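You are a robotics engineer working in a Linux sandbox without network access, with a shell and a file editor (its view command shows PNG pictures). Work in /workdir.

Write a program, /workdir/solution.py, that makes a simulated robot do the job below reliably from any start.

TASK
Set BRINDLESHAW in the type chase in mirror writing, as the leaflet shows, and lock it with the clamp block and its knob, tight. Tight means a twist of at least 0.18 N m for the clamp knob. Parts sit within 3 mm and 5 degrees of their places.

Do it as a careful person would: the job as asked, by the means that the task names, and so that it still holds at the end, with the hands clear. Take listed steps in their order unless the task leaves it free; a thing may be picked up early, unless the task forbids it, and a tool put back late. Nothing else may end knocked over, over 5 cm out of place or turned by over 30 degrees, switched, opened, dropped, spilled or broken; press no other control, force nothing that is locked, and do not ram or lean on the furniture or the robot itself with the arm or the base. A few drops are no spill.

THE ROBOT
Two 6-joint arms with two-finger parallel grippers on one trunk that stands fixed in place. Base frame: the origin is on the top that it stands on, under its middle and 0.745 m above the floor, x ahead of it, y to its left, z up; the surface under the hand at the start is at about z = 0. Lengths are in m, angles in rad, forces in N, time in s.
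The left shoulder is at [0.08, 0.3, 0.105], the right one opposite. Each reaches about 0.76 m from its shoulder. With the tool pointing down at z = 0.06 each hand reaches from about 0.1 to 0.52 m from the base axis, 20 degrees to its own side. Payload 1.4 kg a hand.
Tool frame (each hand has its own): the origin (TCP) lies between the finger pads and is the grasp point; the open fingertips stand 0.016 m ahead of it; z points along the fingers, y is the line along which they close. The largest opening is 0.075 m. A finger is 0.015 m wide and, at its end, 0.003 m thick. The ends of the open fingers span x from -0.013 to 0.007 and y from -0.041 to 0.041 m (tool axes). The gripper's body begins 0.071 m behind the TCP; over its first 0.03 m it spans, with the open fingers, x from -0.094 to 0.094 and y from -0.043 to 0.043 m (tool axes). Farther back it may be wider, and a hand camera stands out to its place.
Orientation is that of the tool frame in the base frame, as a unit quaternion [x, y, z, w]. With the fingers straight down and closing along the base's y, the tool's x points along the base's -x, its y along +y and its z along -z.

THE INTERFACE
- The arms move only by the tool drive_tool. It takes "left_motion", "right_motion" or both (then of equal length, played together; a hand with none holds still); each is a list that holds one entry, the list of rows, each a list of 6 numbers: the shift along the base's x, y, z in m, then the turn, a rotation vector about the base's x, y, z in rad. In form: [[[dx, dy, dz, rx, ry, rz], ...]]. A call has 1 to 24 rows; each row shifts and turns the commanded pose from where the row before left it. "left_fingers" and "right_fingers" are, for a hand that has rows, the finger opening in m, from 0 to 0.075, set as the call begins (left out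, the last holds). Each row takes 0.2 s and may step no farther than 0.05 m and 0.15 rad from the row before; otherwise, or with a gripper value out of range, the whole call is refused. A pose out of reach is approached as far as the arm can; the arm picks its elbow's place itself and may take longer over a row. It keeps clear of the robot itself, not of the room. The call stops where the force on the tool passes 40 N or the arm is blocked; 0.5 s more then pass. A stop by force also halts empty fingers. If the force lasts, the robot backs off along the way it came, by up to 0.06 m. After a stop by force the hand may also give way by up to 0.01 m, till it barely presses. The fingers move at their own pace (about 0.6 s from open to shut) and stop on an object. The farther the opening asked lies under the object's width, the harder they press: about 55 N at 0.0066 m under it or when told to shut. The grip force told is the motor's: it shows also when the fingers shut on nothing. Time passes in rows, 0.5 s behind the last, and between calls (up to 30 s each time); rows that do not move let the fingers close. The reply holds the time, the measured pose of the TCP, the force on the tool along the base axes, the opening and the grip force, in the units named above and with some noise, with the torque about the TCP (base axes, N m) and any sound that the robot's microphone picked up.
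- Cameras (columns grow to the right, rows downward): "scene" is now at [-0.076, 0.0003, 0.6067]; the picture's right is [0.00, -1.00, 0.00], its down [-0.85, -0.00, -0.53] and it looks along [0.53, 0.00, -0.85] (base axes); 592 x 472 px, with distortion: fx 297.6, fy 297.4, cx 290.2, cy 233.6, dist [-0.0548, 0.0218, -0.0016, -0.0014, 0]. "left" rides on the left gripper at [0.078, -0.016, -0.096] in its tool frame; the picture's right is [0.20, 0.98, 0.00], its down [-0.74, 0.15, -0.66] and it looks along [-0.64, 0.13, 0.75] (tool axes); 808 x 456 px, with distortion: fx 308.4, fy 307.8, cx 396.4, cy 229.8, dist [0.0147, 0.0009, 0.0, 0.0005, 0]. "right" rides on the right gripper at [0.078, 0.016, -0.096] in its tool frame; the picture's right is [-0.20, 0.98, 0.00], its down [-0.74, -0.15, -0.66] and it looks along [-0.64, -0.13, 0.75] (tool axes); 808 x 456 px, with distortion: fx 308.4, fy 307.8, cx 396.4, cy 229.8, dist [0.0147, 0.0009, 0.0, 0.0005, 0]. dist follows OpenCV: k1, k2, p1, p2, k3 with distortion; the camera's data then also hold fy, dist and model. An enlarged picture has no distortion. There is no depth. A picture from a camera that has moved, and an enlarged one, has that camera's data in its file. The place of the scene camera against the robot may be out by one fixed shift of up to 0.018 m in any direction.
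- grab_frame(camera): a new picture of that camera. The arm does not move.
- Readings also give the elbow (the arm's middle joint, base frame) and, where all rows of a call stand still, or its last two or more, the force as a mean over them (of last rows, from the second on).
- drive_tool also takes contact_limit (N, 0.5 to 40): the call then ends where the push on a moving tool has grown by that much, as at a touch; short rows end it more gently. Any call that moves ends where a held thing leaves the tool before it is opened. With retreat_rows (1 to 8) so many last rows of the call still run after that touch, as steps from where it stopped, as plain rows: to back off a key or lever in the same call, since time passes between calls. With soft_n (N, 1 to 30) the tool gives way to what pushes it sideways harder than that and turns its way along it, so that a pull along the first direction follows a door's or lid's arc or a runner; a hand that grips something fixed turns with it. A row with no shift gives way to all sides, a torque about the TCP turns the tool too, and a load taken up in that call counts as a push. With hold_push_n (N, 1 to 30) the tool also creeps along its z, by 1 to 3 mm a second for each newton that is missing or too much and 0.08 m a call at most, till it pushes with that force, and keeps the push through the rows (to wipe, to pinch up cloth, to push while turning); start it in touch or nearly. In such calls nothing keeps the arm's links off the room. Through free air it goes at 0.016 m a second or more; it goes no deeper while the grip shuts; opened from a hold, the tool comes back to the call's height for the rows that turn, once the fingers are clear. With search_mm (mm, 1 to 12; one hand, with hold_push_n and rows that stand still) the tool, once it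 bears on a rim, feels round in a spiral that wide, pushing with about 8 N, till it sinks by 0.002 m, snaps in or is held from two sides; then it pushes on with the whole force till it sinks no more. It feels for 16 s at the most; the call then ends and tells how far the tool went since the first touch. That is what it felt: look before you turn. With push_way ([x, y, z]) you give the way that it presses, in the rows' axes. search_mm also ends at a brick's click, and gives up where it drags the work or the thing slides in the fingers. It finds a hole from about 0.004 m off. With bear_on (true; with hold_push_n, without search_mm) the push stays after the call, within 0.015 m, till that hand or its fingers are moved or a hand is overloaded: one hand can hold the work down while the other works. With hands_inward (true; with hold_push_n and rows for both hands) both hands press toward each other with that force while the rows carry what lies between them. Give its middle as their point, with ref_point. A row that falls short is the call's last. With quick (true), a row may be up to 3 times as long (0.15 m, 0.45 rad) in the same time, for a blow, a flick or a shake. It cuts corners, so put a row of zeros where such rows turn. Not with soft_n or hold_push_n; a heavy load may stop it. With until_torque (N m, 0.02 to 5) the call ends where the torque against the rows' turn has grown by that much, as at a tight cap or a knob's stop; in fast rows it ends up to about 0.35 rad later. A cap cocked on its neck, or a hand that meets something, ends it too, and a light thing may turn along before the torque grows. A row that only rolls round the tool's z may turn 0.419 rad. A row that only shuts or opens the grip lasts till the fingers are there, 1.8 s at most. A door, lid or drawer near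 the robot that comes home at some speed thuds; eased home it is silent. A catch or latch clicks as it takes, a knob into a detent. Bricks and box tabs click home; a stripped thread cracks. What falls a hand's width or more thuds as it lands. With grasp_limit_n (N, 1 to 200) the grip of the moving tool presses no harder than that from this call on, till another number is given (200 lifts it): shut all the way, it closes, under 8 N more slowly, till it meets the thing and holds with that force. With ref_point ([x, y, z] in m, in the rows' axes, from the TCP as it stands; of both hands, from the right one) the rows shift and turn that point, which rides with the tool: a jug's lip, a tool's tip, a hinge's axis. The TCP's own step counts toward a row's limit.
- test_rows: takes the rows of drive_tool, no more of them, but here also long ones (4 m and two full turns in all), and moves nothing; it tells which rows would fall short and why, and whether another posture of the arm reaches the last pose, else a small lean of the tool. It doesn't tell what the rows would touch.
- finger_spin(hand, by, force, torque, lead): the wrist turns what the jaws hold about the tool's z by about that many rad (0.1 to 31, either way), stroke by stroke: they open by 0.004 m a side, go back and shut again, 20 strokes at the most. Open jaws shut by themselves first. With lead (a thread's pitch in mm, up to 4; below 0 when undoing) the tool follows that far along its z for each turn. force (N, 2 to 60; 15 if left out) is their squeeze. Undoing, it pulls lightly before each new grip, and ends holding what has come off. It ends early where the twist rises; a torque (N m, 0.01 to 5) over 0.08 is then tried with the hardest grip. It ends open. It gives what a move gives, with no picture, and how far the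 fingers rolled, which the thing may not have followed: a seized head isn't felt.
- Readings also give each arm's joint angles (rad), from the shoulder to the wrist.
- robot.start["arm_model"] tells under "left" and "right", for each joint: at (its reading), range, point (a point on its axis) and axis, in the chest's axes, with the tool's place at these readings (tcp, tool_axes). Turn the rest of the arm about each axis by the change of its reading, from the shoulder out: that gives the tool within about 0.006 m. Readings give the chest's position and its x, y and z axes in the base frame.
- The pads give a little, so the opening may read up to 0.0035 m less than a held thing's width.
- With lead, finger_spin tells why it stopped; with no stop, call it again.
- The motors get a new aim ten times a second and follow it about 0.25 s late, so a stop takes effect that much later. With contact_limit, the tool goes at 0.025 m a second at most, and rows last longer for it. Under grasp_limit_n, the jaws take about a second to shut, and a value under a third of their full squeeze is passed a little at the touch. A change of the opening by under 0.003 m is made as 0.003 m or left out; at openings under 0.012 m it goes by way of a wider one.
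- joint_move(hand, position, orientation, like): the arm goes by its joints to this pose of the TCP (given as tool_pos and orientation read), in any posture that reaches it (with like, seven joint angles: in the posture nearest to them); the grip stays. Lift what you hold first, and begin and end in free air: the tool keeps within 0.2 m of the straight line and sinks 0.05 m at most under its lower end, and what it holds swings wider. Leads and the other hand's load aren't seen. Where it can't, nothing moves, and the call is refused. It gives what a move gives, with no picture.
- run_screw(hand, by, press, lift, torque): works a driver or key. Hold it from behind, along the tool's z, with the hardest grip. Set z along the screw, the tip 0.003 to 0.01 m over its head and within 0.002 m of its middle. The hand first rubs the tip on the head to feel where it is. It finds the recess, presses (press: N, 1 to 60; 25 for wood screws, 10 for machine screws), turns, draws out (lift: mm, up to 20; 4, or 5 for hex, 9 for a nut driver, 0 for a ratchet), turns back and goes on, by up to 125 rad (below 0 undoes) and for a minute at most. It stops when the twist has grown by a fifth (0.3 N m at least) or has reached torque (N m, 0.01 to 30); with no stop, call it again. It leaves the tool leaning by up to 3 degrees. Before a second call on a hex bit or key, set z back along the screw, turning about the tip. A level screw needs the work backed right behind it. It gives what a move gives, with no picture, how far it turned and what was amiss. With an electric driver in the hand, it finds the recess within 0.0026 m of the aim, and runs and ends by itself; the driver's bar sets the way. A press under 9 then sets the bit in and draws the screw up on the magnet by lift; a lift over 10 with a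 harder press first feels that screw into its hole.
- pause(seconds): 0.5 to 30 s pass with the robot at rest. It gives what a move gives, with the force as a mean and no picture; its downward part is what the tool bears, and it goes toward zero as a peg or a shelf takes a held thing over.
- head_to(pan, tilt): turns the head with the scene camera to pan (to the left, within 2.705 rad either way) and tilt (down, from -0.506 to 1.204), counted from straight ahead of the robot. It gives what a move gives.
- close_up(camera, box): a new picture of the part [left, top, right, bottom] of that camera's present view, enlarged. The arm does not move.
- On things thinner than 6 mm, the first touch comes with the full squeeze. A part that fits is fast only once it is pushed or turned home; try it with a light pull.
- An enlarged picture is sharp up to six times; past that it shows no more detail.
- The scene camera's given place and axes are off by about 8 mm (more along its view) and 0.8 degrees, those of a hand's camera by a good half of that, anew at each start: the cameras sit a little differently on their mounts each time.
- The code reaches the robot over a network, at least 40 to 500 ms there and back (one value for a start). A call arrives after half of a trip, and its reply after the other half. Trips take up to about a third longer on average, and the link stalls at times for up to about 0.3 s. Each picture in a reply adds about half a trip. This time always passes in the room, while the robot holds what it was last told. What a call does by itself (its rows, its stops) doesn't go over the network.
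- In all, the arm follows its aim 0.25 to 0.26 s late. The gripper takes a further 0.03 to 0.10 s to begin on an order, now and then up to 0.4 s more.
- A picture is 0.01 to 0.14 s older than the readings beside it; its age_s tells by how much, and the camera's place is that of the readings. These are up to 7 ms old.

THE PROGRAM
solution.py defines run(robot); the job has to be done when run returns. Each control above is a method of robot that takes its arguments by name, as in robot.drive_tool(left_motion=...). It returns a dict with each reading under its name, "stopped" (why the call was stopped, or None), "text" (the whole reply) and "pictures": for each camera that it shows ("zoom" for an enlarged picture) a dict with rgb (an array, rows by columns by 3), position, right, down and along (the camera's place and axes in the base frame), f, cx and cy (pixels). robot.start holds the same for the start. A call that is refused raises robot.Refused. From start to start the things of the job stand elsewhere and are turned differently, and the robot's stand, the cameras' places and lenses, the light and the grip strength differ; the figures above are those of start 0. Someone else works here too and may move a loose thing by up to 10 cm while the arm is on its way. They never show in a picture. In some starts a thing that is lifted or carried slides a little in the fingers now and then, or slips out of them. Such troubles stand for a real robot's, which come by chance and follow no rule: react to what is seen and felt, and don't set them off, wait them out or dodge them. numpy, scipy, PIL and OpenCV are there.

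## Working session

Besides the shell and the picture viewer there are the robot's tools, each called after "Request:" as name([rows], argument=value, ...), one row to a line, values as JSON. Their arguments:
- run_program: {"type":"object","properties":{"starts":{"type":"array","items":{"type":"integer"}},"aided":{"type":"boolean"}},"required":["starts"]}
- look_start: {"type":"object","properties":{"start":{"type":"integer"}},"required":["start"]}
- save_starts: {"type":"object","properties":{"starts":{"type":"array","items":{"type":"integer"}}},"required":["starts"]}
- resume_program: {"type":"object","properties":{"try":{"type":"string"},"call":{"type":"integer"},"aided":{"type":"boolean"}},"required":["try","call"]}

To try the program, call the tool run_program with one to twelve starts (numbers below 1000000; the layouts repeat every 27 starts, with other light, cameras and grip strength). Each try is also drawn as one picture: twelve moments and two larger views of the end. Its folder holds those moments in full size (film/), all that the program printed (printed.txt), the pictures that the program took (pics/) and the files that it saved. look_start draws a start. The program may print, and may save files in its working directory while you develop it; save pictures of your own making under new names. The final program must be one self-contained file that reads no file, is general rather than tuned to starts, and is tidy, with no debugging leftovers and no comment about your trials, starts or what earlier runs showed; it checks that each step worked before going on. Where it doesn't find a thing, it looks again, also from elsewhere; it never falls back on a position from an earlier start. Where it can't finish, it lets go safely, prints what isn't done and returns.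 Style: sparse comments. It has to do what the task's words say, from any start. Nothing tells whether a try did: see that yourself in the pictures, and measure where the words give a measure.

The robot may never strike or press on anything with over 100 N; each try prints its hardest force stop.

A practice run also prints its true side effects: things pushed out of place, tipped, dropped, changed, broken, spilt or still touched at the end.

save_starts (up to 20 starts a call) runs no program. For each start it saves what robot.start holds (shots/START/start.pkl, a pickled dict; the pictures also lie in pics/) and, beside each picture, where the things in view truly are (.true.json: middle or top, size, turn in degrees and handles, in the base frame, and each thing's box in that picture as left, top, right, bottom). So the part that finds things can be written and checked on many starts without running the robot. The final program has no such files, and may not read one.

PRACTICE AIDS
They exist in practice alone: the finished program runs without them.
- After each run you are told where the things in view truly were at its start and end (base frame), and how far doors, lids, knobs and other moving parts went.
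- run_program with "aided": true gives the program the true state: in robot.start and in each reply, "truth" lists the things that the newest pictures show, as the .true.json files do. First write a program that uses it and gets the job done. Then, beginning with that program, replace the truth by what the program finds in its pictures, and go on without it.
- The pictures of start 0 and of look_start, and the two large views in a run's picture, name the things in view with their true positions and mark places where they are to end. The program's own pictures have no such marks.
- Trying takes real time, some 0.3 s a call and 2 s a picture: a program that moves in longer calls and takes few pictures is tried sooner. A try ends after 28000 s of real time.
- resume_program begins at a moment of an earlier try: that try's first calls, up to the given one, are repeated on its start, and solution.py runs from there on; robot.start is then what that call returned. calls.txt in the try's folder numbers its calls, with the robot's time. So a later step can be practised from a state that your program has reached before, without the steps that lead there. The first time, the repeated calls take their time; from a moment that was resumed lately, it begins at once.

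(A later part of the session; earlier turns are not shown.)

```bash
cd /workdir && cat src/job.py
```

```text
WORD = "BRINDLESHAW"
PARTS = (*WORD, "block", "knob")
TIGHT = 0.4
KNOB_RUN = 2 * math.pi * (STUD_TOP - FLOOR - BLOCK[2]) / PITCH
SETBACKS = Trouble, ValueError, LookupError, cv2.error
# Heading from the shoulder, roll of the hand and distance from the shoulder.
LOOKOUTS = ((0.9, 0, 0.2), (0.1, 0, 0.2), (-0.7, 0, 0.2), (0.9, -1.5, 0.32), (0.9, 1.5, 0.2), (1.7, 1.5, 0.32),
            (0.9, 0, 0.32), (-0.7, 1.5, 0.2), (-1.4, 0, 0.2), (1.7, 0, 0.2))


def place_of(name):
    """Where a part belongs, in the frame of the chase. The word starts at the end that is away from the stud."""
    if name == "block":
        return pose((STUD_X - HOLE_X, 0, FLOOR))
    if name == "knob":
        return pose((STUD_X, 0, FLOOR + BLOCK[2]))
    k = WORD.index(name)
    play = (1.0 + 0.15 * k) * MM
    return pose((CHANNEL_END - play - sum(WIDTH[c] for c in WORD[:k]) - WIDTH[name] / 2, 0, FLOOR))


def unturned(g):
    return pose(r=(0, 0, -yaw_of(g))) @ g


def turning(at, g, first, last):
    """Tool poses that turn a knob about its axis from one heading to another."""
    return [pose(at, (0, 0, yaw)) @ g for yaw in np.linspace(first, last, int(abs(first - last) / 0.11) + 2)]


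class Job(Planner):
    def __init__(self, robot):
        super().__init__(robot)
        self.tried, self.misjudged, self.turned = Counter(), Counter(), 0.0

    def go(self, arm, q, fingers=None):
        arm.reset_aim()
        steps = self.route(arm, q, max(fingers or arm.opening, 0.04))
        arm.move(steps[:-1] + [q + arm.lead(q - arm.q)] * 2, fingers=fingers)

    def travel(self, arm, t, fingers=None):
        self.park(arm.other)
        self.go(arm, arm.joints(t), fingers)

    def park(self, arm):
        q = self.rest(arm)
        if np.abs(q - arm.q).max() > 0.1:
            self.go(arm, q)

    def tour(self, arm, lookouts):
        """Takes an arm to each of the lookouts that it can get to."""
        for heading, roll, radius in lookouts:
            t = perch(arm.name, heading, radius) @ pose(r=(0, 0, roll * SIDE[arm.name]))
            if self.can_reach(arm, t, 0.025):
                try:
                    self.travel(arm, t, None if arm.holds else 0.075)
                except Trouble:
                    continue
                yield arm

    def viewpoints(self):
        """Moves the head and the arms from one place to look from to the next."""
        for arm in sorted(self.arms, key=lambda arm: -np.abs(arm.q - self.rest(arm)).max()):
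            if not arm.holds:
                arm.grip(0.075)
                yield arm
        for pans, lookouts in (((0, 0.8, -0.8), ()), ((-0.8, 0, 0.8, 1.7, -1.7), LOOKOUTS[:3]),
                               ((-0.8, 0, 0.8), LOOKOUTS[3:])):
            for pan in pans:
                self.head.turn(pan)
                yield self.head
            for arm in self.arms:
                for _ in self.tour(arm, lookouts):
                    yield arm
                    self.head.turn(SIDE[arm.name] * 0.8)
                    yield self.head
                self.park(arm)

    def search(self, *names):
        cameras = self.viewpoints()
        while self.missing(names):
            camera = next(cameras, None)
            if not camera:
                raise NotFound("not found: " + ", ".join(sorted(self.missing(names))))
            self.scan(camera, self.missing(EVERYTHING))

    def survey(self):
        for arm in self.arms:
            arm.calibrate()
        for pan in (0, 0.8, -0.8, -1.7, -2.6, 1.7, 2.6):
            if abs(pan) < 1 or "card" not in self.world:
                self.head.turn(pan)
                self.scan(self.head, self.missing(EVERYTHING) | {"card"})
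        for arm in self.arms:
            for _ in self.tour(arm, LOOKOUTS[:3]):
                if not arm.calibrated:
                    arm.calibrate()
                self.scan(arm, EVERYTHING - {"card"})
            self.park(arm)
        for pan in (-0.8, 0, 0.8):
            self.head.turn(pan)
            self.scan(self.head, self.missing(EVERYTHING) | {"card", "chase"})
            self.map_clutter(self.look(self.head))
        self.search("chase", *PARTS)

    def map_clutter(self, view):
        g = Ground(view, 0.008, 0.015)
        warm = g.tint((1, 0, -1))
        for i, j in np.argwhere(g.seen & (warm > g.usual(warm) + 0.09)):
            xy = g.low + g.step * np.array([j, i])
            away = {name: apart(pose((*xy, 0)), t) for name, t in self.world.things().items()}
            if min(away.values(), default=1) < 0.12 and away.get("block", 1) > 0.05:
                self.clutter.append(xy)

    def spot_again(self, arm, name):
        """Looks at a thing from close by, and forgets where it was if it is not in view."""
        w = self.world
        at = apply(w[name], (0, 0, 0.015))
        if name == "chase":
            seen = self.follow(name, [self.look(arm, apply(arm.tool, (0, 0, 0.03)), 0.05), self.look(arm)], 0.005)
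        elif fallen(name) or askew(w[name]) or name in self.dropped - WIDTH.keys():
            seen = self.find_fallen(arm, part_of(name), apply(w[name], size_of(name) * (0, 0, 0.5)))
            if seen and seen != name:
                raise Trouble(f"{part_of(name)} lies another way up")
        elif name in WIDTH:
            view = self.look(arm, at, 0.045)
            seen = name in self.read_letters(view, at, 0.04, set(WIDTH))
            if not seen and not any(apart(w[name], t) < 0.012 for other, t in w.things().items()
                                    if other not in (name, "chase")):
                seen = self.follow(name, [view])
        else:
            seen = self.follow(name, [self.look(arm, at, 0.045)])
        if not seen and name not in self.scan(arm, {name}):
            w.forget(name)
            raise Trouble(f"{name} is not where it was")

    def goal(self, name):
        return self.world["chase"] @ place_of(part_of(name))

    def ways_to_set(self, name):
        """(cost, arm, grip) for all that can put a part in its place, or right a fallen one, the cheapest first."""
        if fallen(name):
            return [(cost, arm, righting_grasp(name, turn))
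                    for turn, cost in ((math.pi, 0), (0, 0.3)) for arm in self.arms]
        if name != "knob":
            return self.ways_to_hold(name, self.goal(name), True)
        arcs = [(arm, lean, self.arc(arm, self.goal(name)[:3, 3], knob_grasp(0, lean)))
                for arm in self.arms for lean in KNOB_LEANS]
        return cheapest((arc[0] + abs(lean) + 0.1 * (k % 3 > 0), arm, knob_grasp(k * math.pi / 6, lean))
                        for arm, lean, arc in arcs if arc for k in range(12))

    def ranked(self, name, ways):
        t = self.world[name]
        return cheapest((cost + self.crowding(arm, name, t, g) + 0.3 * self.tried[name, arm, g.tobytes()], arm, g)
                        for cost, arm, g in ways)

    def effort_to_take(self, arm, name, t, g):
        return self.effort(arm, t, g, self.surroundings(arm), max(width_in(name, g) + 0.011, 0.04))

    def choose(self, name):
        """The arm and the grip with which to take a part up: one that can set it, or else one to pass it on."""
        here = self.world[name]
        ways = self.ranked(name, [(cost + effort, arm, g) for cost, arm, g in self.ways_to_set(name)
                                  if (effort := self.effort_to_take(arm, name, here, g)) is not None])
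        if ways and ways[0][0] < 2.5:
            note("direct", name, ways[0][1].name, round(ways[0][0], 2), rotvec(ways[0][2]))
            return ways[0][1:]
        firsts = self.ranked(name, self.ways_to_hold(name, here, False))
        for cost, arm, g in firsts[:6]:
            relay = self.relay_for(arm, *put_down(name, g))
            if relay and not (ways and ways[0][0] < cost + relay[0] + 1):
                note("relay", name, arm.name, round(cost, 2), rotvec(g), round(relay[0], 2), relay[1][:2, 3] * 1e3)
                return arm, g
        if ways or firsts:
            return (ways or firsts)[0][1:]
        self.world.forget(name)
        raise Trouble(f"no arm can take {name}")

    def relay_for(self, arm, name, g):
        onward = self.ways_to_set(name)[:4]
        return self.relay(name, arm, g, onward, self.goal(name)[:2, 3]) if onward else None

    def reach(self, arm, name, g):
        """Brings the open fingers around a part, looking at it on the way."""
        w = self.world
        planned = w[name]

        def wanted():
            return w[name] @ pose(r=(0, 0, yaw_of(planned) - yaw_of(w[name]))) @ g if name == "knob" else w[name] @ g
        self.travel(arm, carried(planned) @ g, fingers=min(width_in(name, g) + 0.024, 0.075))
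        self.spot_again(arm, name)
        if (apart(planned, w[name]) > 0.03 or np.linalg.norm(rotvec(inv(arm.tool) @ wanted())) > 0.5
                or self.effort_to_take(arm, name, wanted() @ inv(g), g) is None):
            raise Trouble(f"{name} lies elsewhere")
        above = lift(size_of(name)[2] + 0.005 - finger_reach(g, 0)[0])
        for _ in range(3):
            arm.settle(above @ wanted(), tries=2)
            if not self.follow(name, [self.look(arm, apply(w[name], (0, 0, 0.015)), 0.03)]):
                raise Trouble(f"{name} is not under the hand")
            if apart(wanted(), arm.tool) < 0.9 * MM:
                break
        arm.line(wanted())
        note("at grasp", difference(wanted(), arm.tool, np.zeros(3)) * U, arm.sag * 1e3)
        if arm.tool[2, 3] - wanted()[2, 3] > 6 * MM:
            raise Trouble(f"the fingers do not get down around {name}")

    def pick(self, name):
        w = self.world
        arm, g = self.choose(name)
        way = name, arm, g.tobytes()
        self.tried[way] += 1
        try:
            self.reach(arm, name, g)
        except Stopped:
            self.tried[way] += 5
            raise
        # The pads may square up a part that they meet askew.
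        width, slack = width_in(name, g), 0.02 * abs(g[2, 1])
        arm.grip(max(width - slack - 0.008, 0), 5)
        note("gripped", arm.opening, arm.squeeze)
        self.check_grip(arm, name, width, slack)
        t = w[name]
        w.forget(name)
        arm.holds, arm.in_hand = name, inv(arm.tool) @ t
        if 0.1 < abs(g[2, 1]) < 0.4:
            arm.in_hand = rolled(math.atan(g[2, 1] / g[2, 2])) @ arm.in_hand
        arm.in_hand[1, 3] -= apply(arm.in_hand, size_of(name) * (0, 0, 0.5))[1]
        arm.line(carried(t) @ inv(t) @ arm.tool, 0.012)
        self.check_held(arm)
        self.dropped.discard(name)

    @staticmethod
    def check_grip(arm, name, width, slack=0.0):
        if not -4 * MM - slack < arm.opening - width < MM or arm.squeeze < 4:
            raise Trouble(f"{name} is not alone between the fingers")

    def look_at_held(self, arm):
        return self.look(arm, apply(arm.tool @ arm.in_hand, (0, 0, 0.012)), 0.03 + 0.02 * (arm.holds == "block"))

    def check_held(self, arm, view=None):
        if arm.squeeze < 10 or not self.sight_held(arm, view or self.look_at_held(arm)):
            raise Trouble(f"{arm.holds} is not seen in the hand")

    def release(self, arm, level):
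        """Lets go of a part that stands on a level, and lifts the hand off it."""
        arm.relax()
        name, t = arm.holds, arm.tool @ arm.in_hand
        arm.grip(min(arm.opening + 0.01, 0.075))
        arm.holds = None
        self.remember(name, t)
        self.world.put(name, pose((*t[:2, 3], level), (0, 0, yaw_of(t))), standing(0.0025, 0.04))
        self.world.tie(name, arm)
        arm.line(lift(0.004) @ carried(t) @ inv(t) @ arm.tool, 0.01)

    def set_down(self, arm):
        """Puts the held part on a free place, from where it can be taken another way."""
        name, g = put_down(arm.holds, inv(arm.in_hand))
        tipped = g @ arm.in_hand
        for _ in range(4):
            relay = ("chase" in self.world and self.relay_for(arm, name, g)
                     or self.relay(name, arm, g, [(0, arm, g)], arm.tool[:2, 3]))
            if not relay:
                raise Trouble(f"no place to put {name} down")
            t = relay[1]
            # The place counts as taken unless all goes well there.
            self.clutter.append(t[:2, 3])
            self.travel(arm, carried(t) @ g)
            view = self.look(arm, t[:3, 3], 0.06)
            self.hide_held(view)
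            if max(self.wood_around(view, t, radius) for radius in (0.012, 0.025, 0.035)) < 0.15:
                break
        self.sight_held(arm, self.look_at_held(arm))
        down = t @ tipped @ inv(arm.in_hand)
        arm.line(lift(0.01) @ down, 0.01)
        arm.line(lift(-0.002) @ down, 0.004)
        self.clutter.pop()
        arm.holds, arm.in_hand = name, arm.in_hand @ inv(tipped)
        self.release(arm, 0)
        self.spot_again(arm, name)

    def held_in_chase(self, arm, down=False):
        """Looks at the chase and at the held part, and tells where the part is in the chase's frame."""
        views = [self.look(arm, apply(arm.tool, (0, 0, 0.02)), 0.045), self.look(arm)]
        if down:
            self.sight_held(arm, views[0], (1,))
        else:
            self.check_held(arm, views[0])
        if not self.follow("chase", views):
            raise Trouble("the chase is not under the hand")
        note("IN CHASE", (self.felt_in_chase(arm) - place_of(arm.holds)[:3, 3]) * 1e3, arm.force)
        return self.felt_in_chase(arm)

    def tool_for(self, arm, t):
        return self.world["chase"] @ t @ inv(arm.in_hand)

    def felt_in_chase(self, arm):
        return (inv(self.world["chase"]) @ arm.tool @ arm.in_hand)[:3, 3]

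    def hover(self, arm, t, tolerance):
        """Holds the part still at t in the chase's frame, within the tolerances along x and y."""
        for k in range(8):
            arm.settle(self.tool_for(arm, t), min(tolerance), 3)
            if (np.abs(self.held_in_chase(arm) - t[:3, 3])[:2] < np.add(tolerance, 0.1 * MM * k)).all():
                return
        raise Trouble(f"{arm.holds} does not come to rest over its place")

    def approach(self, arm, t):
        self.travel(arm, self.tool_for(arm, carried(t)))
        self.spot_again(arm, "chase")
        self.check_held(arm)
        if not self.can_set(arm) or apart(self.tool_for(arm, t), arm.tool) > 0.03:
            raise Trouble(f"{arm.holds} cannot be set from here")

    def set_letter(self, arm):
        name = arm.holds
        free = min([place_of(name)[0, 3] - 2 * MM]
                   + [t[0, 3] - (WIDTH[c] + WIDTH[name]) / 2 for c, t in self.row.items()])
        self.approach(arm, pose((free, 0, FLOOR)))
        for gap in (4 * MM, 6 * MM, 9 * MM, 12 * MM):
            back = pose((free - gap, 0, FLOOR))
            self.hover(arm, lift(0.015) @ back, (2 * MM, 0.9 * MM))
            arm.line(self.tool_for(arm, lift(MM) @ back))
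            if self.felt_in_chase(arm)[2] < FLOOR + 0.0055:
                break
            arm.line(lift(0.012) @ arm.tool)
        else:
            raise Trouble(f"{name} does not go into the chase")
        # A held letter is judged a little off, by an amount that goes with the arm and the way round of the grip.
        manner = arm, arm.in_hand[0, 0] > 0
        self.slide(arm, pose((-self.misjudged[manner], 0, 0)) @ place_of(name))
        felt = self.felt_in_chase(arm)[0] + self.misjudged[manner]
        self.leave_in_chase(arm)
        seen = (inv(self.world["chase"]) @ self.world[name])[0, 3]
        self.misjudged[manner] += 0.6 * np.clip(seen - felt, -3 * MM, 3 * MM)
        note("misjudged", round(self.misjudged[manner] * 1e3, 1))

    def slide(self, arm, place):
        """Moves the held letter along the chase's floor to a place, pushing the row ahead of it if need be."""
        early, late, most = np.array((-0.7, 0.7, 9) if arm.holds == WORD[-1] else (-2.5, 1.2, 6)) * MM
        ahead, way, looked = MM, 1, False
        for _ in takewhile(lambda _: ahead < most, range(16)):
            short = place[0, 3] - self.felt_in_chase(arm)[0]
            note("slide", round(short * 1e3, 1), round(ahead * 1e3, 1), self.felt_in_chase(arm)[1:] * 1e3 - (0, 12.4), arm.force)
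            if not early < short < late:
                if short * way < 0:
                    ahead, way = ahead / 2 - way * MM / 2, -way
                arm.line(self.tool_for(arm, pose((ahead, 0, MM)) @ place), 0.003)
                ahead, looked = ahead + way * 0.8 * MM, False
            elif looked:
                break
            else:
                arm.relax()
                self.held_in_chase(arm, down=True)
                looked = True

    def leave_in_chase(self, arm):
        """Lets go of a part, and measures from above where it has come to sit."""
        w, name = self.world, arm.holds
        self.release(arm, FLOOR)
        above = arm.tool
        for shift in ((0, 0, 0.04), (-0.04, 0, 0.04), (0.02, 0, 0.01)):
            t = pose(w["chase"][:3, :3] @ shift) @ above
            arm.line(t if self.can_reach(arm, t, 0.012) else arm.tool, 0.02, fingers=0.075)
            views = [self.look(arm, apply(w[name], (0, 0, 0.02)), 0.045), self.look(arm)]
            if self.follow("chase", views) and self.follow(name, views[:1]):
                return
        w.forget(name)
        raise Trouble(f"{name} is not seen in the chase")

    def set_block(self, arm):
        place = place_of("block")
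        self.approach(arm, place)
        # Depth is what the camera judges least well, so further tries go toward it and away from it.
        toward = math.copysign(MM, (inv(self.world["chase"]) @ arm.eye)[0, 3] - place[0, 3])
        for off in (0, 1.6, -1.6, 3.2, -3.2):
            place = pose((off * toward, 0, 0)) @ place_of("block")
            self.hover(arm, lift(STUD_TOP - FLOOR + 0.0045) @ place, (0.6 * MM, 0.5 * MM))
            arm.line(self.tool_for(arm, lift(STUD_TOP - FLOOR - 0.008) @ place), 0.003)
            if self.felt_in_chase(arm)[2] < STUD_TOP - 0.003:
                break
            arm.line(lift(0.008) @ arm.tool)
        else:
            raise Trouble("the block does not go over the stud")
        arm.line(self.tool_for(arm, lift(-MM) @ place), 0.004)
        note("block down", self.felt_in_chase(arm) * 1e3)
        if self.felt_in_chase(arm)[2] > FLOOR + 0.006:
            raise Trouble("the block does not go down into the chase")
        self.leave_in_chase(arm)

    def knob_arc(self, arm, g):
        return self.arc(arm, self.goal("knob")[:3, 3], unturned(g))

    def set_knob(self, arm):
        """Starts the knob on the stud's thread."""
        _, first, last = self.knob_arc(arm, inv(arm.in_hand))

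        def on_stud(height):
            turn = first - yaw_of(inv(arm.in_hand)) - yaw_of(self.world["chase"])
            return pose((STUD_X, 0, STUD_TOP + height), (0, 0, turn))

        def centred(at):
            return math.hypot(at[0] - STUD_X, at[1]) < 2.5 * MM

        def resists_pull():
            before = arm.tool[2, 3]
            arm.line(lift(0.005) @ arm.tool)
            note("pull", round((arm.tool[2, 3] - before) * 1e3, 1), arm.force)
            return arm.tool[2, 3] - before < 2 * MM
        self.approach(arm, on_stud(0))
        for _ in range(5):
            self.hover(arm, on_stud(0.004), (0.5 * MM, 0.5 * MM))
            arm.dip(self.felt_in_chase(arm)[2] - STUD_TOP + 0.004)
            note("knob down", (self.felt_in_chase(arm) - (STUD_X, 0, STUD_TOP)) * 1e3, state())
            if centred(self.felt_in_chase(arm)):
                at = (lift(-0.002) @ arm.tool @ arm.in_hand)[:3, 3]
                arm.drive(arm.along(turning(at, unturned(inv(arm.in_hand)), first, last)), until_torque=0.35)
                arm.relax()
                if centred(self.held_in_chase(arm, down=True)) or resists_pull():
                    break
            arm.line(lift(0.008) @ arm.tool)
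        else:
            raise Trouble("the knob does not go onto the stud")
        self.turned = first - last
        self.release(arm, STUD_TOP - PITCH)
        self.world.loosen("knob", [0, 0, 1.5 * MM, 0, 0, 0])

    def tighten(self):
        """Runs the knob down the stud stroke by stroke with a light grip, and then turns it tight with a hard one."""
        w, ways = self.world, self.ways_to_set("knob")
        if not ways:
            raise Trouble("no arm can turn the knob")
        arm, g = ways[0][1], unturned(ways[0][2])
        _, first, last = self.knob_arc(arm, g)
        self.reach(arm, "knob", pose(r=(0, 0, first - yaw_of(w["knob"]))) @ g)

        def sweep(a, b):
            return arm.along(turning(w["knob"][:3, 3], g, a, b))

        def open_and_turn_back(look):
            turn = (first - last) / 2 - math.remainder(yaw_of(arm.tool) - (first + last) / 2, 2 * math.pi)
            self.turned += turn
            w["knob"][2, 3] -= PITCH * turn / (2 * math.pi)
            arm.grip(2 * KNOB_R + 0.014, 2)
            arm.move(sweep(first - turn, first))
            if look:
                w.loosen("knob", [MM, MM, MM / 2, 0, 0, 0.1])
                if not self.follow("knob", [self.look(arm, apply(w["knob"], (0, 0, 0.015)), 0.04)]):
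                    raise Trouble("the knob is not on the stud")
            wanted = pose(w["knob"][:3, 3], (0, 0, first)) @ g
            note("knob", w["knob"][:3, 3] * 1e3, "miss", difference(wanted, arm.tool, np.zeros(3)) * U)
            if np.linalg.norm((wanted - arm.tool)[:3, 3]) > 2.5 * MM:
                arm.line(wanted)

        def turns_tight():
            arm.grip(0, 6, grasp_limit_n=200)
            twists = [0.0]
            for yaw in np.arange(first, max(last, first - 0.8), -0.035):
                arm.move(sweep(yaw, yaw - 0.035)[-1:] * 2)
                twists.append(arm.twist)
                note("final", round(yaw - first, 3), arm.force, arm.twist, (arm.aim - arm.q) * 1e3, state())
                twist = np.mean(twists[-3:])
                if twist > TIGHT or len(twists) > 5 and twist < 0.13:
                    break
            return twist > TIGHT

        for stroke in takewhile(lambda _: self.turned < 2 * KNOB_RUN, range(100)):
            arm.grip(0, 6, grasp_limit_n=12)
            note("knob grip", arm.opening, arm.squeeze)
            self.check_grip(arm, "knob", 2 * KNOB_R)
            stopped = arm.drive(sweep(first, last), until_torque=0.35)
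            note("stroke", stroke, bool(stopped), round(self.turned, 1), arm.force, arm.twist, state())
            firm = stopped or self.turned > KNOB_RUN - 2 * math.pi
            open_and_turn_back(firm or stroke % 4 == 0)
            if firm:
                if turns_tight():
                    arm.relax()
                    arm.grip(2 * KNOB_R + 0.014)
                    arm.drive(arm.straight(lift(0.04) @ arm.tool, 0.01))
                    return
                open_and_turn_back(False)
        raise Trouble("the knob does not get tight")

    def can_set(self, arm):
        name, g = arm.holds, inv(arm.in_hand)
        if fallen(name) or abs(g[2, 1]) > 0.1:
            return False
        if name == "knob":
            return self.knob_arc(arm, g) is not None
        low, _, front = finger_reach(g, SHOULDER)
        note("grip low, front", round(low * 1e3, 1), round((size_of(name)[0] / 2 - front) * 1e3, 1))
        return (abs(g[1, 1]) > 0.9 and 8.5 * MM < low < 17 * MM and front < size_of(name)[0] / 2 + 1.2 * MM
                and self.effort(arm, self.goal(name), g, self.surroundings(arm), 0.03) is not None)

    def in_place(self, name, slack):
        """Whether a part sits at its place; the last letter has to leave room for the block."""
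        miss = difference(self.goal(name), self.world[name], np.zeros(3))
        if np.linalg.norm(miss[:3]) < 0.015:
            note("SET", name, miss * U)
        if name == "knob":
            return np.linalg.norm(miss[:2]) < 7.5 * MM and miss[2] > -4 * MM and np.linalg.norm(miss[3:5]) < 0.15
        along = (0.9 if name == WORD[-1] else 3.3) * MM + slack
        return (np.abs(miss[[0, 1, 2, 5]]) < (along, 2.5 * MM, 4 * MM, 0.08)).all()

    def recover(self):
        """Opens the hands that hold nothing, and lifts both clear of the work."""
        for arm in self.arms:
            if arm.holds and arm.squeeze < 10:
                self.dropped.add(part_of(arm.holds))
                self.remember(arm.holds, arm.tool @ arm.in_hand)
                arm.holds = None
            if not arm.holds:
                arm.grip(min(max(arm.opening + 0.01, 0.035), 0.075), grasp_limit_n=200)
            clear = 0.1 if "block" in self.row else 0.085
            if arm.tool[2, 3] < clear - 0.007:
                arm.drive(arm.straight(lift(clear - arm.tool[2, 3]) @ arm.tool, 0.01))

    def bring(self, name):
        """Takes one step after the other till a part is in its place. Tells what kept it from that, if anything."""
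        w, patience, fails, trouble = self.world, 14, 0, "it does not stay in its place"
        for step in takewhile(lambda _: patience > 0, range(40)):
            try:
                self.search("chase", name)
                arm = next((arm for arm in self.arms if arm.holds), None)
                if arm and fails < 2 and self.can_set(arm):
                    {"block": self.set_block, "knob": self.set_knob}.get(name, self.set_letter)(arm)
                elif arm:
                    self.set_down(arm)
                elif name not in w or not self.in_place(name, 0.1 * MM * min(step, 6)):
                    fails = 0
                    self.pick(self.known_as(name))
                else:
                    if name == "knob":
                        self.tighten()
                    self.row[name] = pose(((inv(w["chase"]) @ w[name])[0, 3], 0, place_of(name)[2, 3]))
                    w.forget(name)
                    return None
            except SETBACKS as error:
                note("TROUBLE", repr(error), *[__import__("traceback").format_exc()] * (not isinstance(error, Trouble)))
                trouble, fails, patience = str(error), fails + 1, patience - (4 if isinstance(error, NotFound) else 1)
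                self.recover()
        return trouble

    def withdraw(self):
        """Puts down what is still held and takes the hands clear."""
        for arm in self.arms:
            with suppress(*SETBACKS):
                if arm.holds:
                    self.set_down(arm)
            if arm.holds:
                arm.drive(arm.straight(lift(-(arm.tool @ arm.in_hand)[2, 3]) @ arm.tool), contact_limit=10)
                arm.holds = None
            self.recover()
        for arm in self.arms:
            with suppress(Trouble):
                self.park(arm)


def run(robot):
    job = Job(robot)
    try:
        job.survey()
    except SETBACKS:
        job.recover()
    for k, name in enumerate(PARTS):
        trouble = job.bring(name)
        if trouble:
            print(f"Not done: {', '.join(PARTS[k:])} ({trouble}).")
            break
    else:
        print(f"{WORD} is set and the knob is tight.")
    job.withdraw()
    devend(job)
```

```bash
cd /workdir && cat src/plan.py
```

```text
GRIP_LOW = 11.9 * MM
CARRY = 0.054
FINGER_SIDE = np.vstack([np.linspace(a, b, 25) for a, b in (((7, 0, -8), (7, 0, 16)), ((7, 0, 16), (-5.3, 0, 16)),
                                                             ((-5.3, 0, 16), (-25, 0, -8)))]) * MM
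# Turn about the part's z, lean about the closing line, and how little that way of holding is liked.
SETTING_GRIPS = ((0, 0, 0), (0, -0.18, 0.1), (0, 0.2, 0.3), (0, -0.35, 0.3), (0, 0.4, 1.5),
                 (math.pi, -0.35, 0.6), (math.pi, -0.2, 1.2))
BLOCK_GRIPS = (*SETTING_GRIPS, (math.pi, 0, 1.2), (math.pi, 0.2, 1.3), (math.pi, 0.4, 1.5))
KNOB_LEANS = (0, -0.3, 0.3)
# The hand leans this far to take a fallen part, and as far the other way to put it down; its weight does the rest.
RIGHTING, STEEPEST = 0.63, 0.7
MOVING_GRIPS = tuple((turn, lean, cost) for turn in np.arange(4) * math.pi / 2
                     for lean, cost in ((0, 0.3), (-0.35, 0.65), (0.3, 0.6), (-0.58, 1.5), (-0.66, 1.7)))


def finger_reach(t, top):
    """The fingers' lowest point in a part's frame, and from where to where along x they reach below top."""
    p = apply(t, FINGER_SIDE)
    low = p[p[:, 2] < max(top, p[:, 2].min() + MM)]
    return p[:, 2].min(), low[:, 0].min(), low[:, 0].max()


@lru_cache(None)
def grasp(name, turn, lean, setting, depth=0.0):
    """The tool in a part's frame. For setting, the fingers keep clear of the part's neighbour in the row."""
    t = pose(r=rot((0, 0, turn * setting)) @ rot((math.pi, 0, 0)) @ rot((0, lean, 0)))
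    t[2, 3] = (GRIP_LOW if setting else size_of(name)[2] - depth) - finger_reach(t, 0)[0]
    _, back, front = finger_reach(t, min(size_of(name)[2], SHOULDER))
    if name != "knob" or lean:
        t[0, 3] = -(back + front) / 2
    if setting:
        t[0, 3] = min(t[0, 3], size_of(name)[0] / 2 - front - 1.3 * MM)
    return t if setting else pose(r=(0, 0, turn)) @ t


def knob_grasp(turn, lean):
    return grasp("knob", turn, lean, False, KNOB_H - KNOB_NECK)


def righting_grasp(name, turn):
    t = pose(r=rot((0, 0, turn)) @ rot((math.pi, 0, 0)) @ rot((0, -RIGHTING * math.cos(turn), 0)))
    t[2, 3] = max(size_of(name)[2] / 2 - 6 * MM, 2.5 * MM) - finger_reach(t, 0)[0]
    t[0, 3] = -apply(t, (0, 0, TIP))[0] - 2 * MM
    return t


def put_down(name, g):
    """The name of a part held by the grip g once it is put down, and the tool in the frame that it comes to rest in."""
    size, square = size_of(name), abs(g[2, 1]) < 0.3
    if square and fallen(name) and g[0, 2] < -0.45:
        tip, lie = max(math.asin(g[0, 2]) - RIGHTING, -math.pi / 2), int(name[-1])
        g = pose((size[2] / 2, 0, 0), (0, tip, 0)) @ pose((size[0] / 2, 0, 0)) @ g
        return (part_of(name) + "1", g) if lie == 4 else (part_of(name), pose(r=(0, 0, -lie * math.pi / 2)) @ g)
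    if square and g[2, 2] < -math.cos(STEEPEST):
        return name, g
    upright = rot(np.cross((0, 0, 1), g[:3, 2]) / np.sinc(math.acos(-g[2, 2]) / math.pi))
    return name, pose((0, 0, np.abs(upright[2]) @ size / 2), upright) @ lift(-size[2] / 2) @ g


def grips(name, setting):
    if name == "knob":
        return [(knob_grasp(turn, lean), abs(lean)) for turn in np.arange(12) * math.pi / 6 for lean in KNOB_LEANS]
    if setting:
        return [(grasp(name, turn, lean, True), cost)
                for turn, lean, cost in (BLOCK_GRIPS if name == "block" else SETTING_GRIPS)]
    depths = [(20 * MM if name == "knob1" else 13 * MM, 0)]
    if fallen(name) and part_of(name) in WIDTH:
        # A fallen letter is taken by its top, above the rim of a tray.
        depths = [(5.5 * MM, 0), (4 * MM, 0.4)]
    found = [(g, cost + more) for turn, lean, cost in MOVING_GRIPS for depth, more in depths
             if width_in(name, g := grasp(name, turn, lean, False, depth)) < 0.04]
    ends = (-0.022, 0.022) if size_of(name)[0] > 0.05 else ()
    return found + [(pose((x, 0, 0)) @ g, cost + 0.5) for g, cost in found for x in ends]


def edge_grips(name, t):
    """Grips from above for a letter or the block that has come to rest on an edge."""
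    heading = round(math.atan2(t[2, 1], t[2, 0]) / (math.pi / 2)) * math.pi / 2
    middle = pose(size_of(name) * (0, 0, 0.5), rot((0, 0, heading)) @ rot((0, 0.72, 0)))
    found = [(middle @ pose(r=rot((0, 0, turn)) @ rot((math.pi, 0, 0)) @ rot((0, lean, 0))) @ lift(depth - TIP),
              cost + more) for turn, lean, cost in MOVING_GRIPS
             for depth, more in ((3 * MM, 0.3), (-8 * MM, 1.5 + 10 * abs(math.sin(turn))))]
    return [(g, cost) for g, cost in found if width_in(name, g) < 0.04]


def rolled(angle):
    return lift(TIP) @ pose(r=(angle, 0, 0)) @ lift(-TIP)


def swayed(choices):
    """The same grips with the hand tilted sideways about its fingertips, as it has to be near the foot of an arm."""
    return [(g @ rolled(angle), cost + 1) for g, cost in choices for angle in (-0.36, -0.2, 0.2, 0.36)]


def width_in(name, g):
    return 2 * KNOB_R if name == "knob" else np.abs(g[:3, 1]) @ (size_of(name) - (0, 0, 2 * MM))


def cheapest(ways):
    return sorted(ways, key=lambda way: way[0])


def carried(t):
    return lift(max(CARRY - t[2, 3], 0.035)) @ t


def perch(hand, heading, radius=0.2, z=0.155):
    a = SIDE[hand] * heading
    return pose((0.06 + radius * math.cos(a), 0.3 * SIDE[hand] + radius * math.sin(a), z),
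                rot((0, 0, a)) @ rot((0, math.pi, 0)))


class Planner(Sight):
    """Chooses grips, places and ways that the arms can take without touching anything."""

    def fixtures(self):
        return MAST + (card_solids(self.world["card"]) if "card" in self.world else [])

    def clearance(self, arm, q, opening, solids):
        own = arm.solids(q, opening)
        return min(distance(points_of(own[1:]), solids), distance(points_of(own[6:]), own[:3]) + 0.004)

    def rest(self, arm):
        """Joints at which an arm is out of the other's way."""
        choices = [arm.joints(perch(arm.name, heading)) for heading in (0.9, 1.3, 0.5, 0.1)]
        return next((q for q in choices if self.clearance(arm, q, 0.04, self.fixtures()) > 0.03), choices[-1])

    def strain(self, arm, t):
        """How near a tool pose takes an arm to its limits: 0 with room to spare, None beyond them."""
        q = arm.joints(t)
        room = min((q - Q_LOW).min(), (Q_HIGH - q).min(), (q[2] - 0.45) / 2)
        return None if room < 0.06 else max(0.25 - room, 0) * 4 + max(0.8 - q[2], 0) * 5

    def brushes(self, arm, t, tool, opening):
        """Whether a hand that leans far over to the part at t would touch the top, a tray or another thing."""
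        things = [s for name, there in self.all_things().items() if apart(t, there) > 0.008
                  for s in solids_of(name, there)]
        points = np.vstack([points_of(things), *[(*xy, 0.012) for xy in self.clutter]])
        return (tool[2, 2] > -math.cos(STEEPEST)
                or distance(points, arm.solids(arm.joints(tool), opening)[5:]) < 0.007)

    def effort(self, arm, t, g, solids, opening):
        """The cost of holding a part at t by the grip g and of lifting it from there, or None if it cannot be done."""
        tools = [t @ g, carried(t) @ g]
        strains = [self.strain(arm, tool) for tool in tools]
        if None in strains or tools[0][2, 2] > -math.cos(0.5) and self.brushes(arm, t, tools[0], opening):
            return None
        room = min(self.clearance(arm, arm.joints(tool), opening, solids) for tool in tools)
        return None if room < 0.008 else max(strains) + 25 * max(0.045 - room, 0) + 100 * max(0.02 - room, 0)

    def surroundings(self, arm):
        return self.fixtures() + arm.other.solids(self.rest(arm.other), 0.04)

    def can_reach(self, arm, t, room):
        return (self.strain(arm, t) is not None
                and self.clearance(arm, arm.joints(t), 0.075, self.surroundings(arm)) > room)

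    def neighbours(self, name):
        return [s for other, t in self.all_things().items() if other != name for s in solids_of(other, t)]

    def crowding(self, arm, name, t, g):
        """A cost for open fingers that would come down askew, or on or near other things."""
        tool, width = t @ g, width_in(name, g)
        tips = [apply(tool, FINGER_SIDE + (0, s * (width / 2 + y), 0)) for s in (1, -1) for y in (0.003, 0.01, 0.017)]
        roots = points_of(arm.solids(arm.joints(tool), width + 0.016)[-3:-1])
        room = min(distance(np.vstack([*tips, roots]), self.neighbours(name)), np.min(tips, (0, 1))[2])
        return 1000 * max(0.0015 - room, 0) + 4 * abs(tool[2, 1])

    def ways_to_hold(self, name, t, setting):
        """(cost, arm, grip) for all that can take a part at t, the cheapest first."""
        found, choices = [], grips(name, setting)
        if not setting and part_of(name) != "knob":
            choices += edge_grips(name, t) if t[2, 2] < 0.9 else swayed(choices)
        for arm in self.arms:
            solids = self.surroundings(arm)
            for g, cost in choices:
                effort = self.effort(arm, t, g, solids, width_in(name, g) + 0.016)
                if effort is not None:
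                    found.append((cost + effort, arm, g))
        return cheapest(found)

    def arc(self, arm, at, g):
        """(cost, first, last): the headings between which an arm can best turn the knob at a place, clockwise."""
        solids, step, best = self.surroundings(arm), math.pi / 18, None
        efforts = [self.effort(arm, pose(at, (0, 0, -k * step)), g, solids, 0.045) for k in range(36)]
        for k in range(36):
            span = list(takewhile(lambda effort: effort is not None, (efforts[(k + j) % 36] for j in range(14))))
            for n in range(4, len(span) + 1):
                way = max(span[:n]) + 2.5 / (n - 1), -k * step, -(k + n - 1) * step
                best = min(best or way, way)
        return best

    def spots(self, name, near):
        """Free places on the top, the nearest to a point first."""
        feet = [(0.06, 0.3), (0.06, -0.3)]
        hull = cv2.convexHull(np.float32([t[:2, 3] for t in self.world.things().values()] + self.clutter + feet))
        solids = self.neighbours(name) + MAST + [(pose((*xy, 0)), (-0.06, -0.11, 0), (0.06, 0.11, 0.1)) for xy in feet]
        grid = np.stack(np.meshgrid(np.arange(-0.1, 0.5, 0.02), np.arange(-0.6, 0.61, 0.02)), -1).reshape(-1, 2)
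        room = 0.03 + size_of(name)[0] / 2
        for xy in grid[np.argsort(np.linalg.norm(grid - near, axis=1))]:
            if (cv2.pointPolygonTest(hull, tuple(map(float, xy)), True) > 0.01
                    and distance(np.array([(*xy, 0.01)]), solids) > room
                    and all(np.linalg.norm(xy - at) > room for at in self.clutter)):
                yield xy

    def relay(self, name, arm, g, onward, near):
        """(cost, pose) of a place where an arm can put a part down for one of the onward ways to take it up."""
        solids = {a: self.surroundings(a) for a in self.arms}
        opening, best = max(width_in(name, g) + 0.016, 0.04), None
        for count, xy in enumerate(self.spots(name, near)):
            for yaw in np.arange(12) * math.pi / 6:
                t = pose((*xy, 0), (0, 0, yaw))
                if self.strain(arm, t @ g) is None:
                    continue
                for cost, taker, h in onward:
                    if self.strain(taker, t @ h) is None or best and cost > best[0]:
                        continue
                    efforts = [self.effort(a, t, grip, solids[a], opening) for a, grip in ((arm, g), (taker, h))]
                    if None not in efforts:
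                        total = cost + sum(efforts) + self.crowding(taker, name, t, h) + np.linalg.norm(xy - near)
                        best = min(best or (total, t), (total, t), key=lambda b: b[0])
            if best and best[0] < onward[0][0] + 0.25 + 0.005 * count:
                break
        return best

    def path(self, arm, a, b):
        """Joint steps from a to b on which the tool does not sag."""
        ends = [forward(arm.name, q + arm.error) for q in (a, b)]
        steps = []
        for s in np.linspace(0, 1, int(np.abs(b - a).max() / 0.07) + 2)[1:]:
            q = a + s * (b - a)
            t = forward(arm.name, q + arm.error)
            level = inverse(arm.name, lift(max(ends[0][2, 3] + s * (ends[1] - ends[0])[2, 3] - t[2, 3], 0)) @ t)
            if np.abs(level - arm.error - q).max() < 0.5:
                q = np.clip(level - arm.error, np.minimum(Q_LOW + 0.02, q), np.maximum(Q_HIGH - 0.02, q))
            steps.append(q)
        return steps

    def route(self, arm, goal, opening):
        """Joint steps to the goal: straight if that is free, otherwise by two trees that grow from both ends."""
        solids = self.fixtures() + arm.other.solids()
        need = min(0.025, *(self.clearance(arm, q, opening, solids) - 0.002 for q in (arm.q, goal)))

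        def free_steps(a, b):
            return list(takewhile(lambda q: self.clearance(arm, q, opening, solids) > need, self.path(arm, a, b)))

        def joined(a, b):
            return len(free_steps(a, b)) == len(self.path(arm, a, b))
        rng, ways = np.random.default_rng(0), [[[arm.q]], [[goal]]]
        stops = [arm.q, goal] if joined(arm.q, goal) else None
        for k in range(300):
            if stops:
                break
            q = inverse(arm.name, perch(arm.name, 0, rng.uniform(0.12, 0.33), rng.uniform(0.075, 0.16)))
            q[0] = rng.uniform(min(arm.q[0], goal[0]) - 0.6, max(arm.q[0], goal[0]) + 0.6)
            q[5] = rng.uniform(-1.9, 1.9)
            if (q < Q_LOW + 0.06).any() or (q > Q_HIGH - 0.06).any():
                continue
            ends = []
            for tree in ways[::1 - 2 * (k % 2)]:
                way = min(tree, key=lambda way: np.linalg.norm((way[-1] - q) * (1, 1, 1, 1, 1, 0.4)))
                steps = free_steps(way[-1], q)
                if not steps:
                    break
                tree.append(way + steps[-1:])
                ends.append(tree[-1])
                if len(ends) == 2 and np.abs(steps[-1] - q).max() < 1e-3:
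                    first, second = ends[::1 - 2 * (k % 2)]
                    stops = first + second[-2::-1]
                q = steps[-1]
        if not stops:
            raise Trouble(f"no free way for the {arm.name} arm")
        steps, k = [], 0
        while k < len(stops) - 1:
            j = next(j for j in range(len(stops) - 1, k, -1) if j == k + 1 or joined(stops[k], stops[j]))
            steps, k = steps + self.path(arm, stops[k], stops[j]), j
        note("route", arm.name, len(stops) - 2, len(steps), round(need, 3))
        return steps
```

```bash
cd /workdir && ./build.sh plan.py job.py && echo ok
```

```text
ok
```

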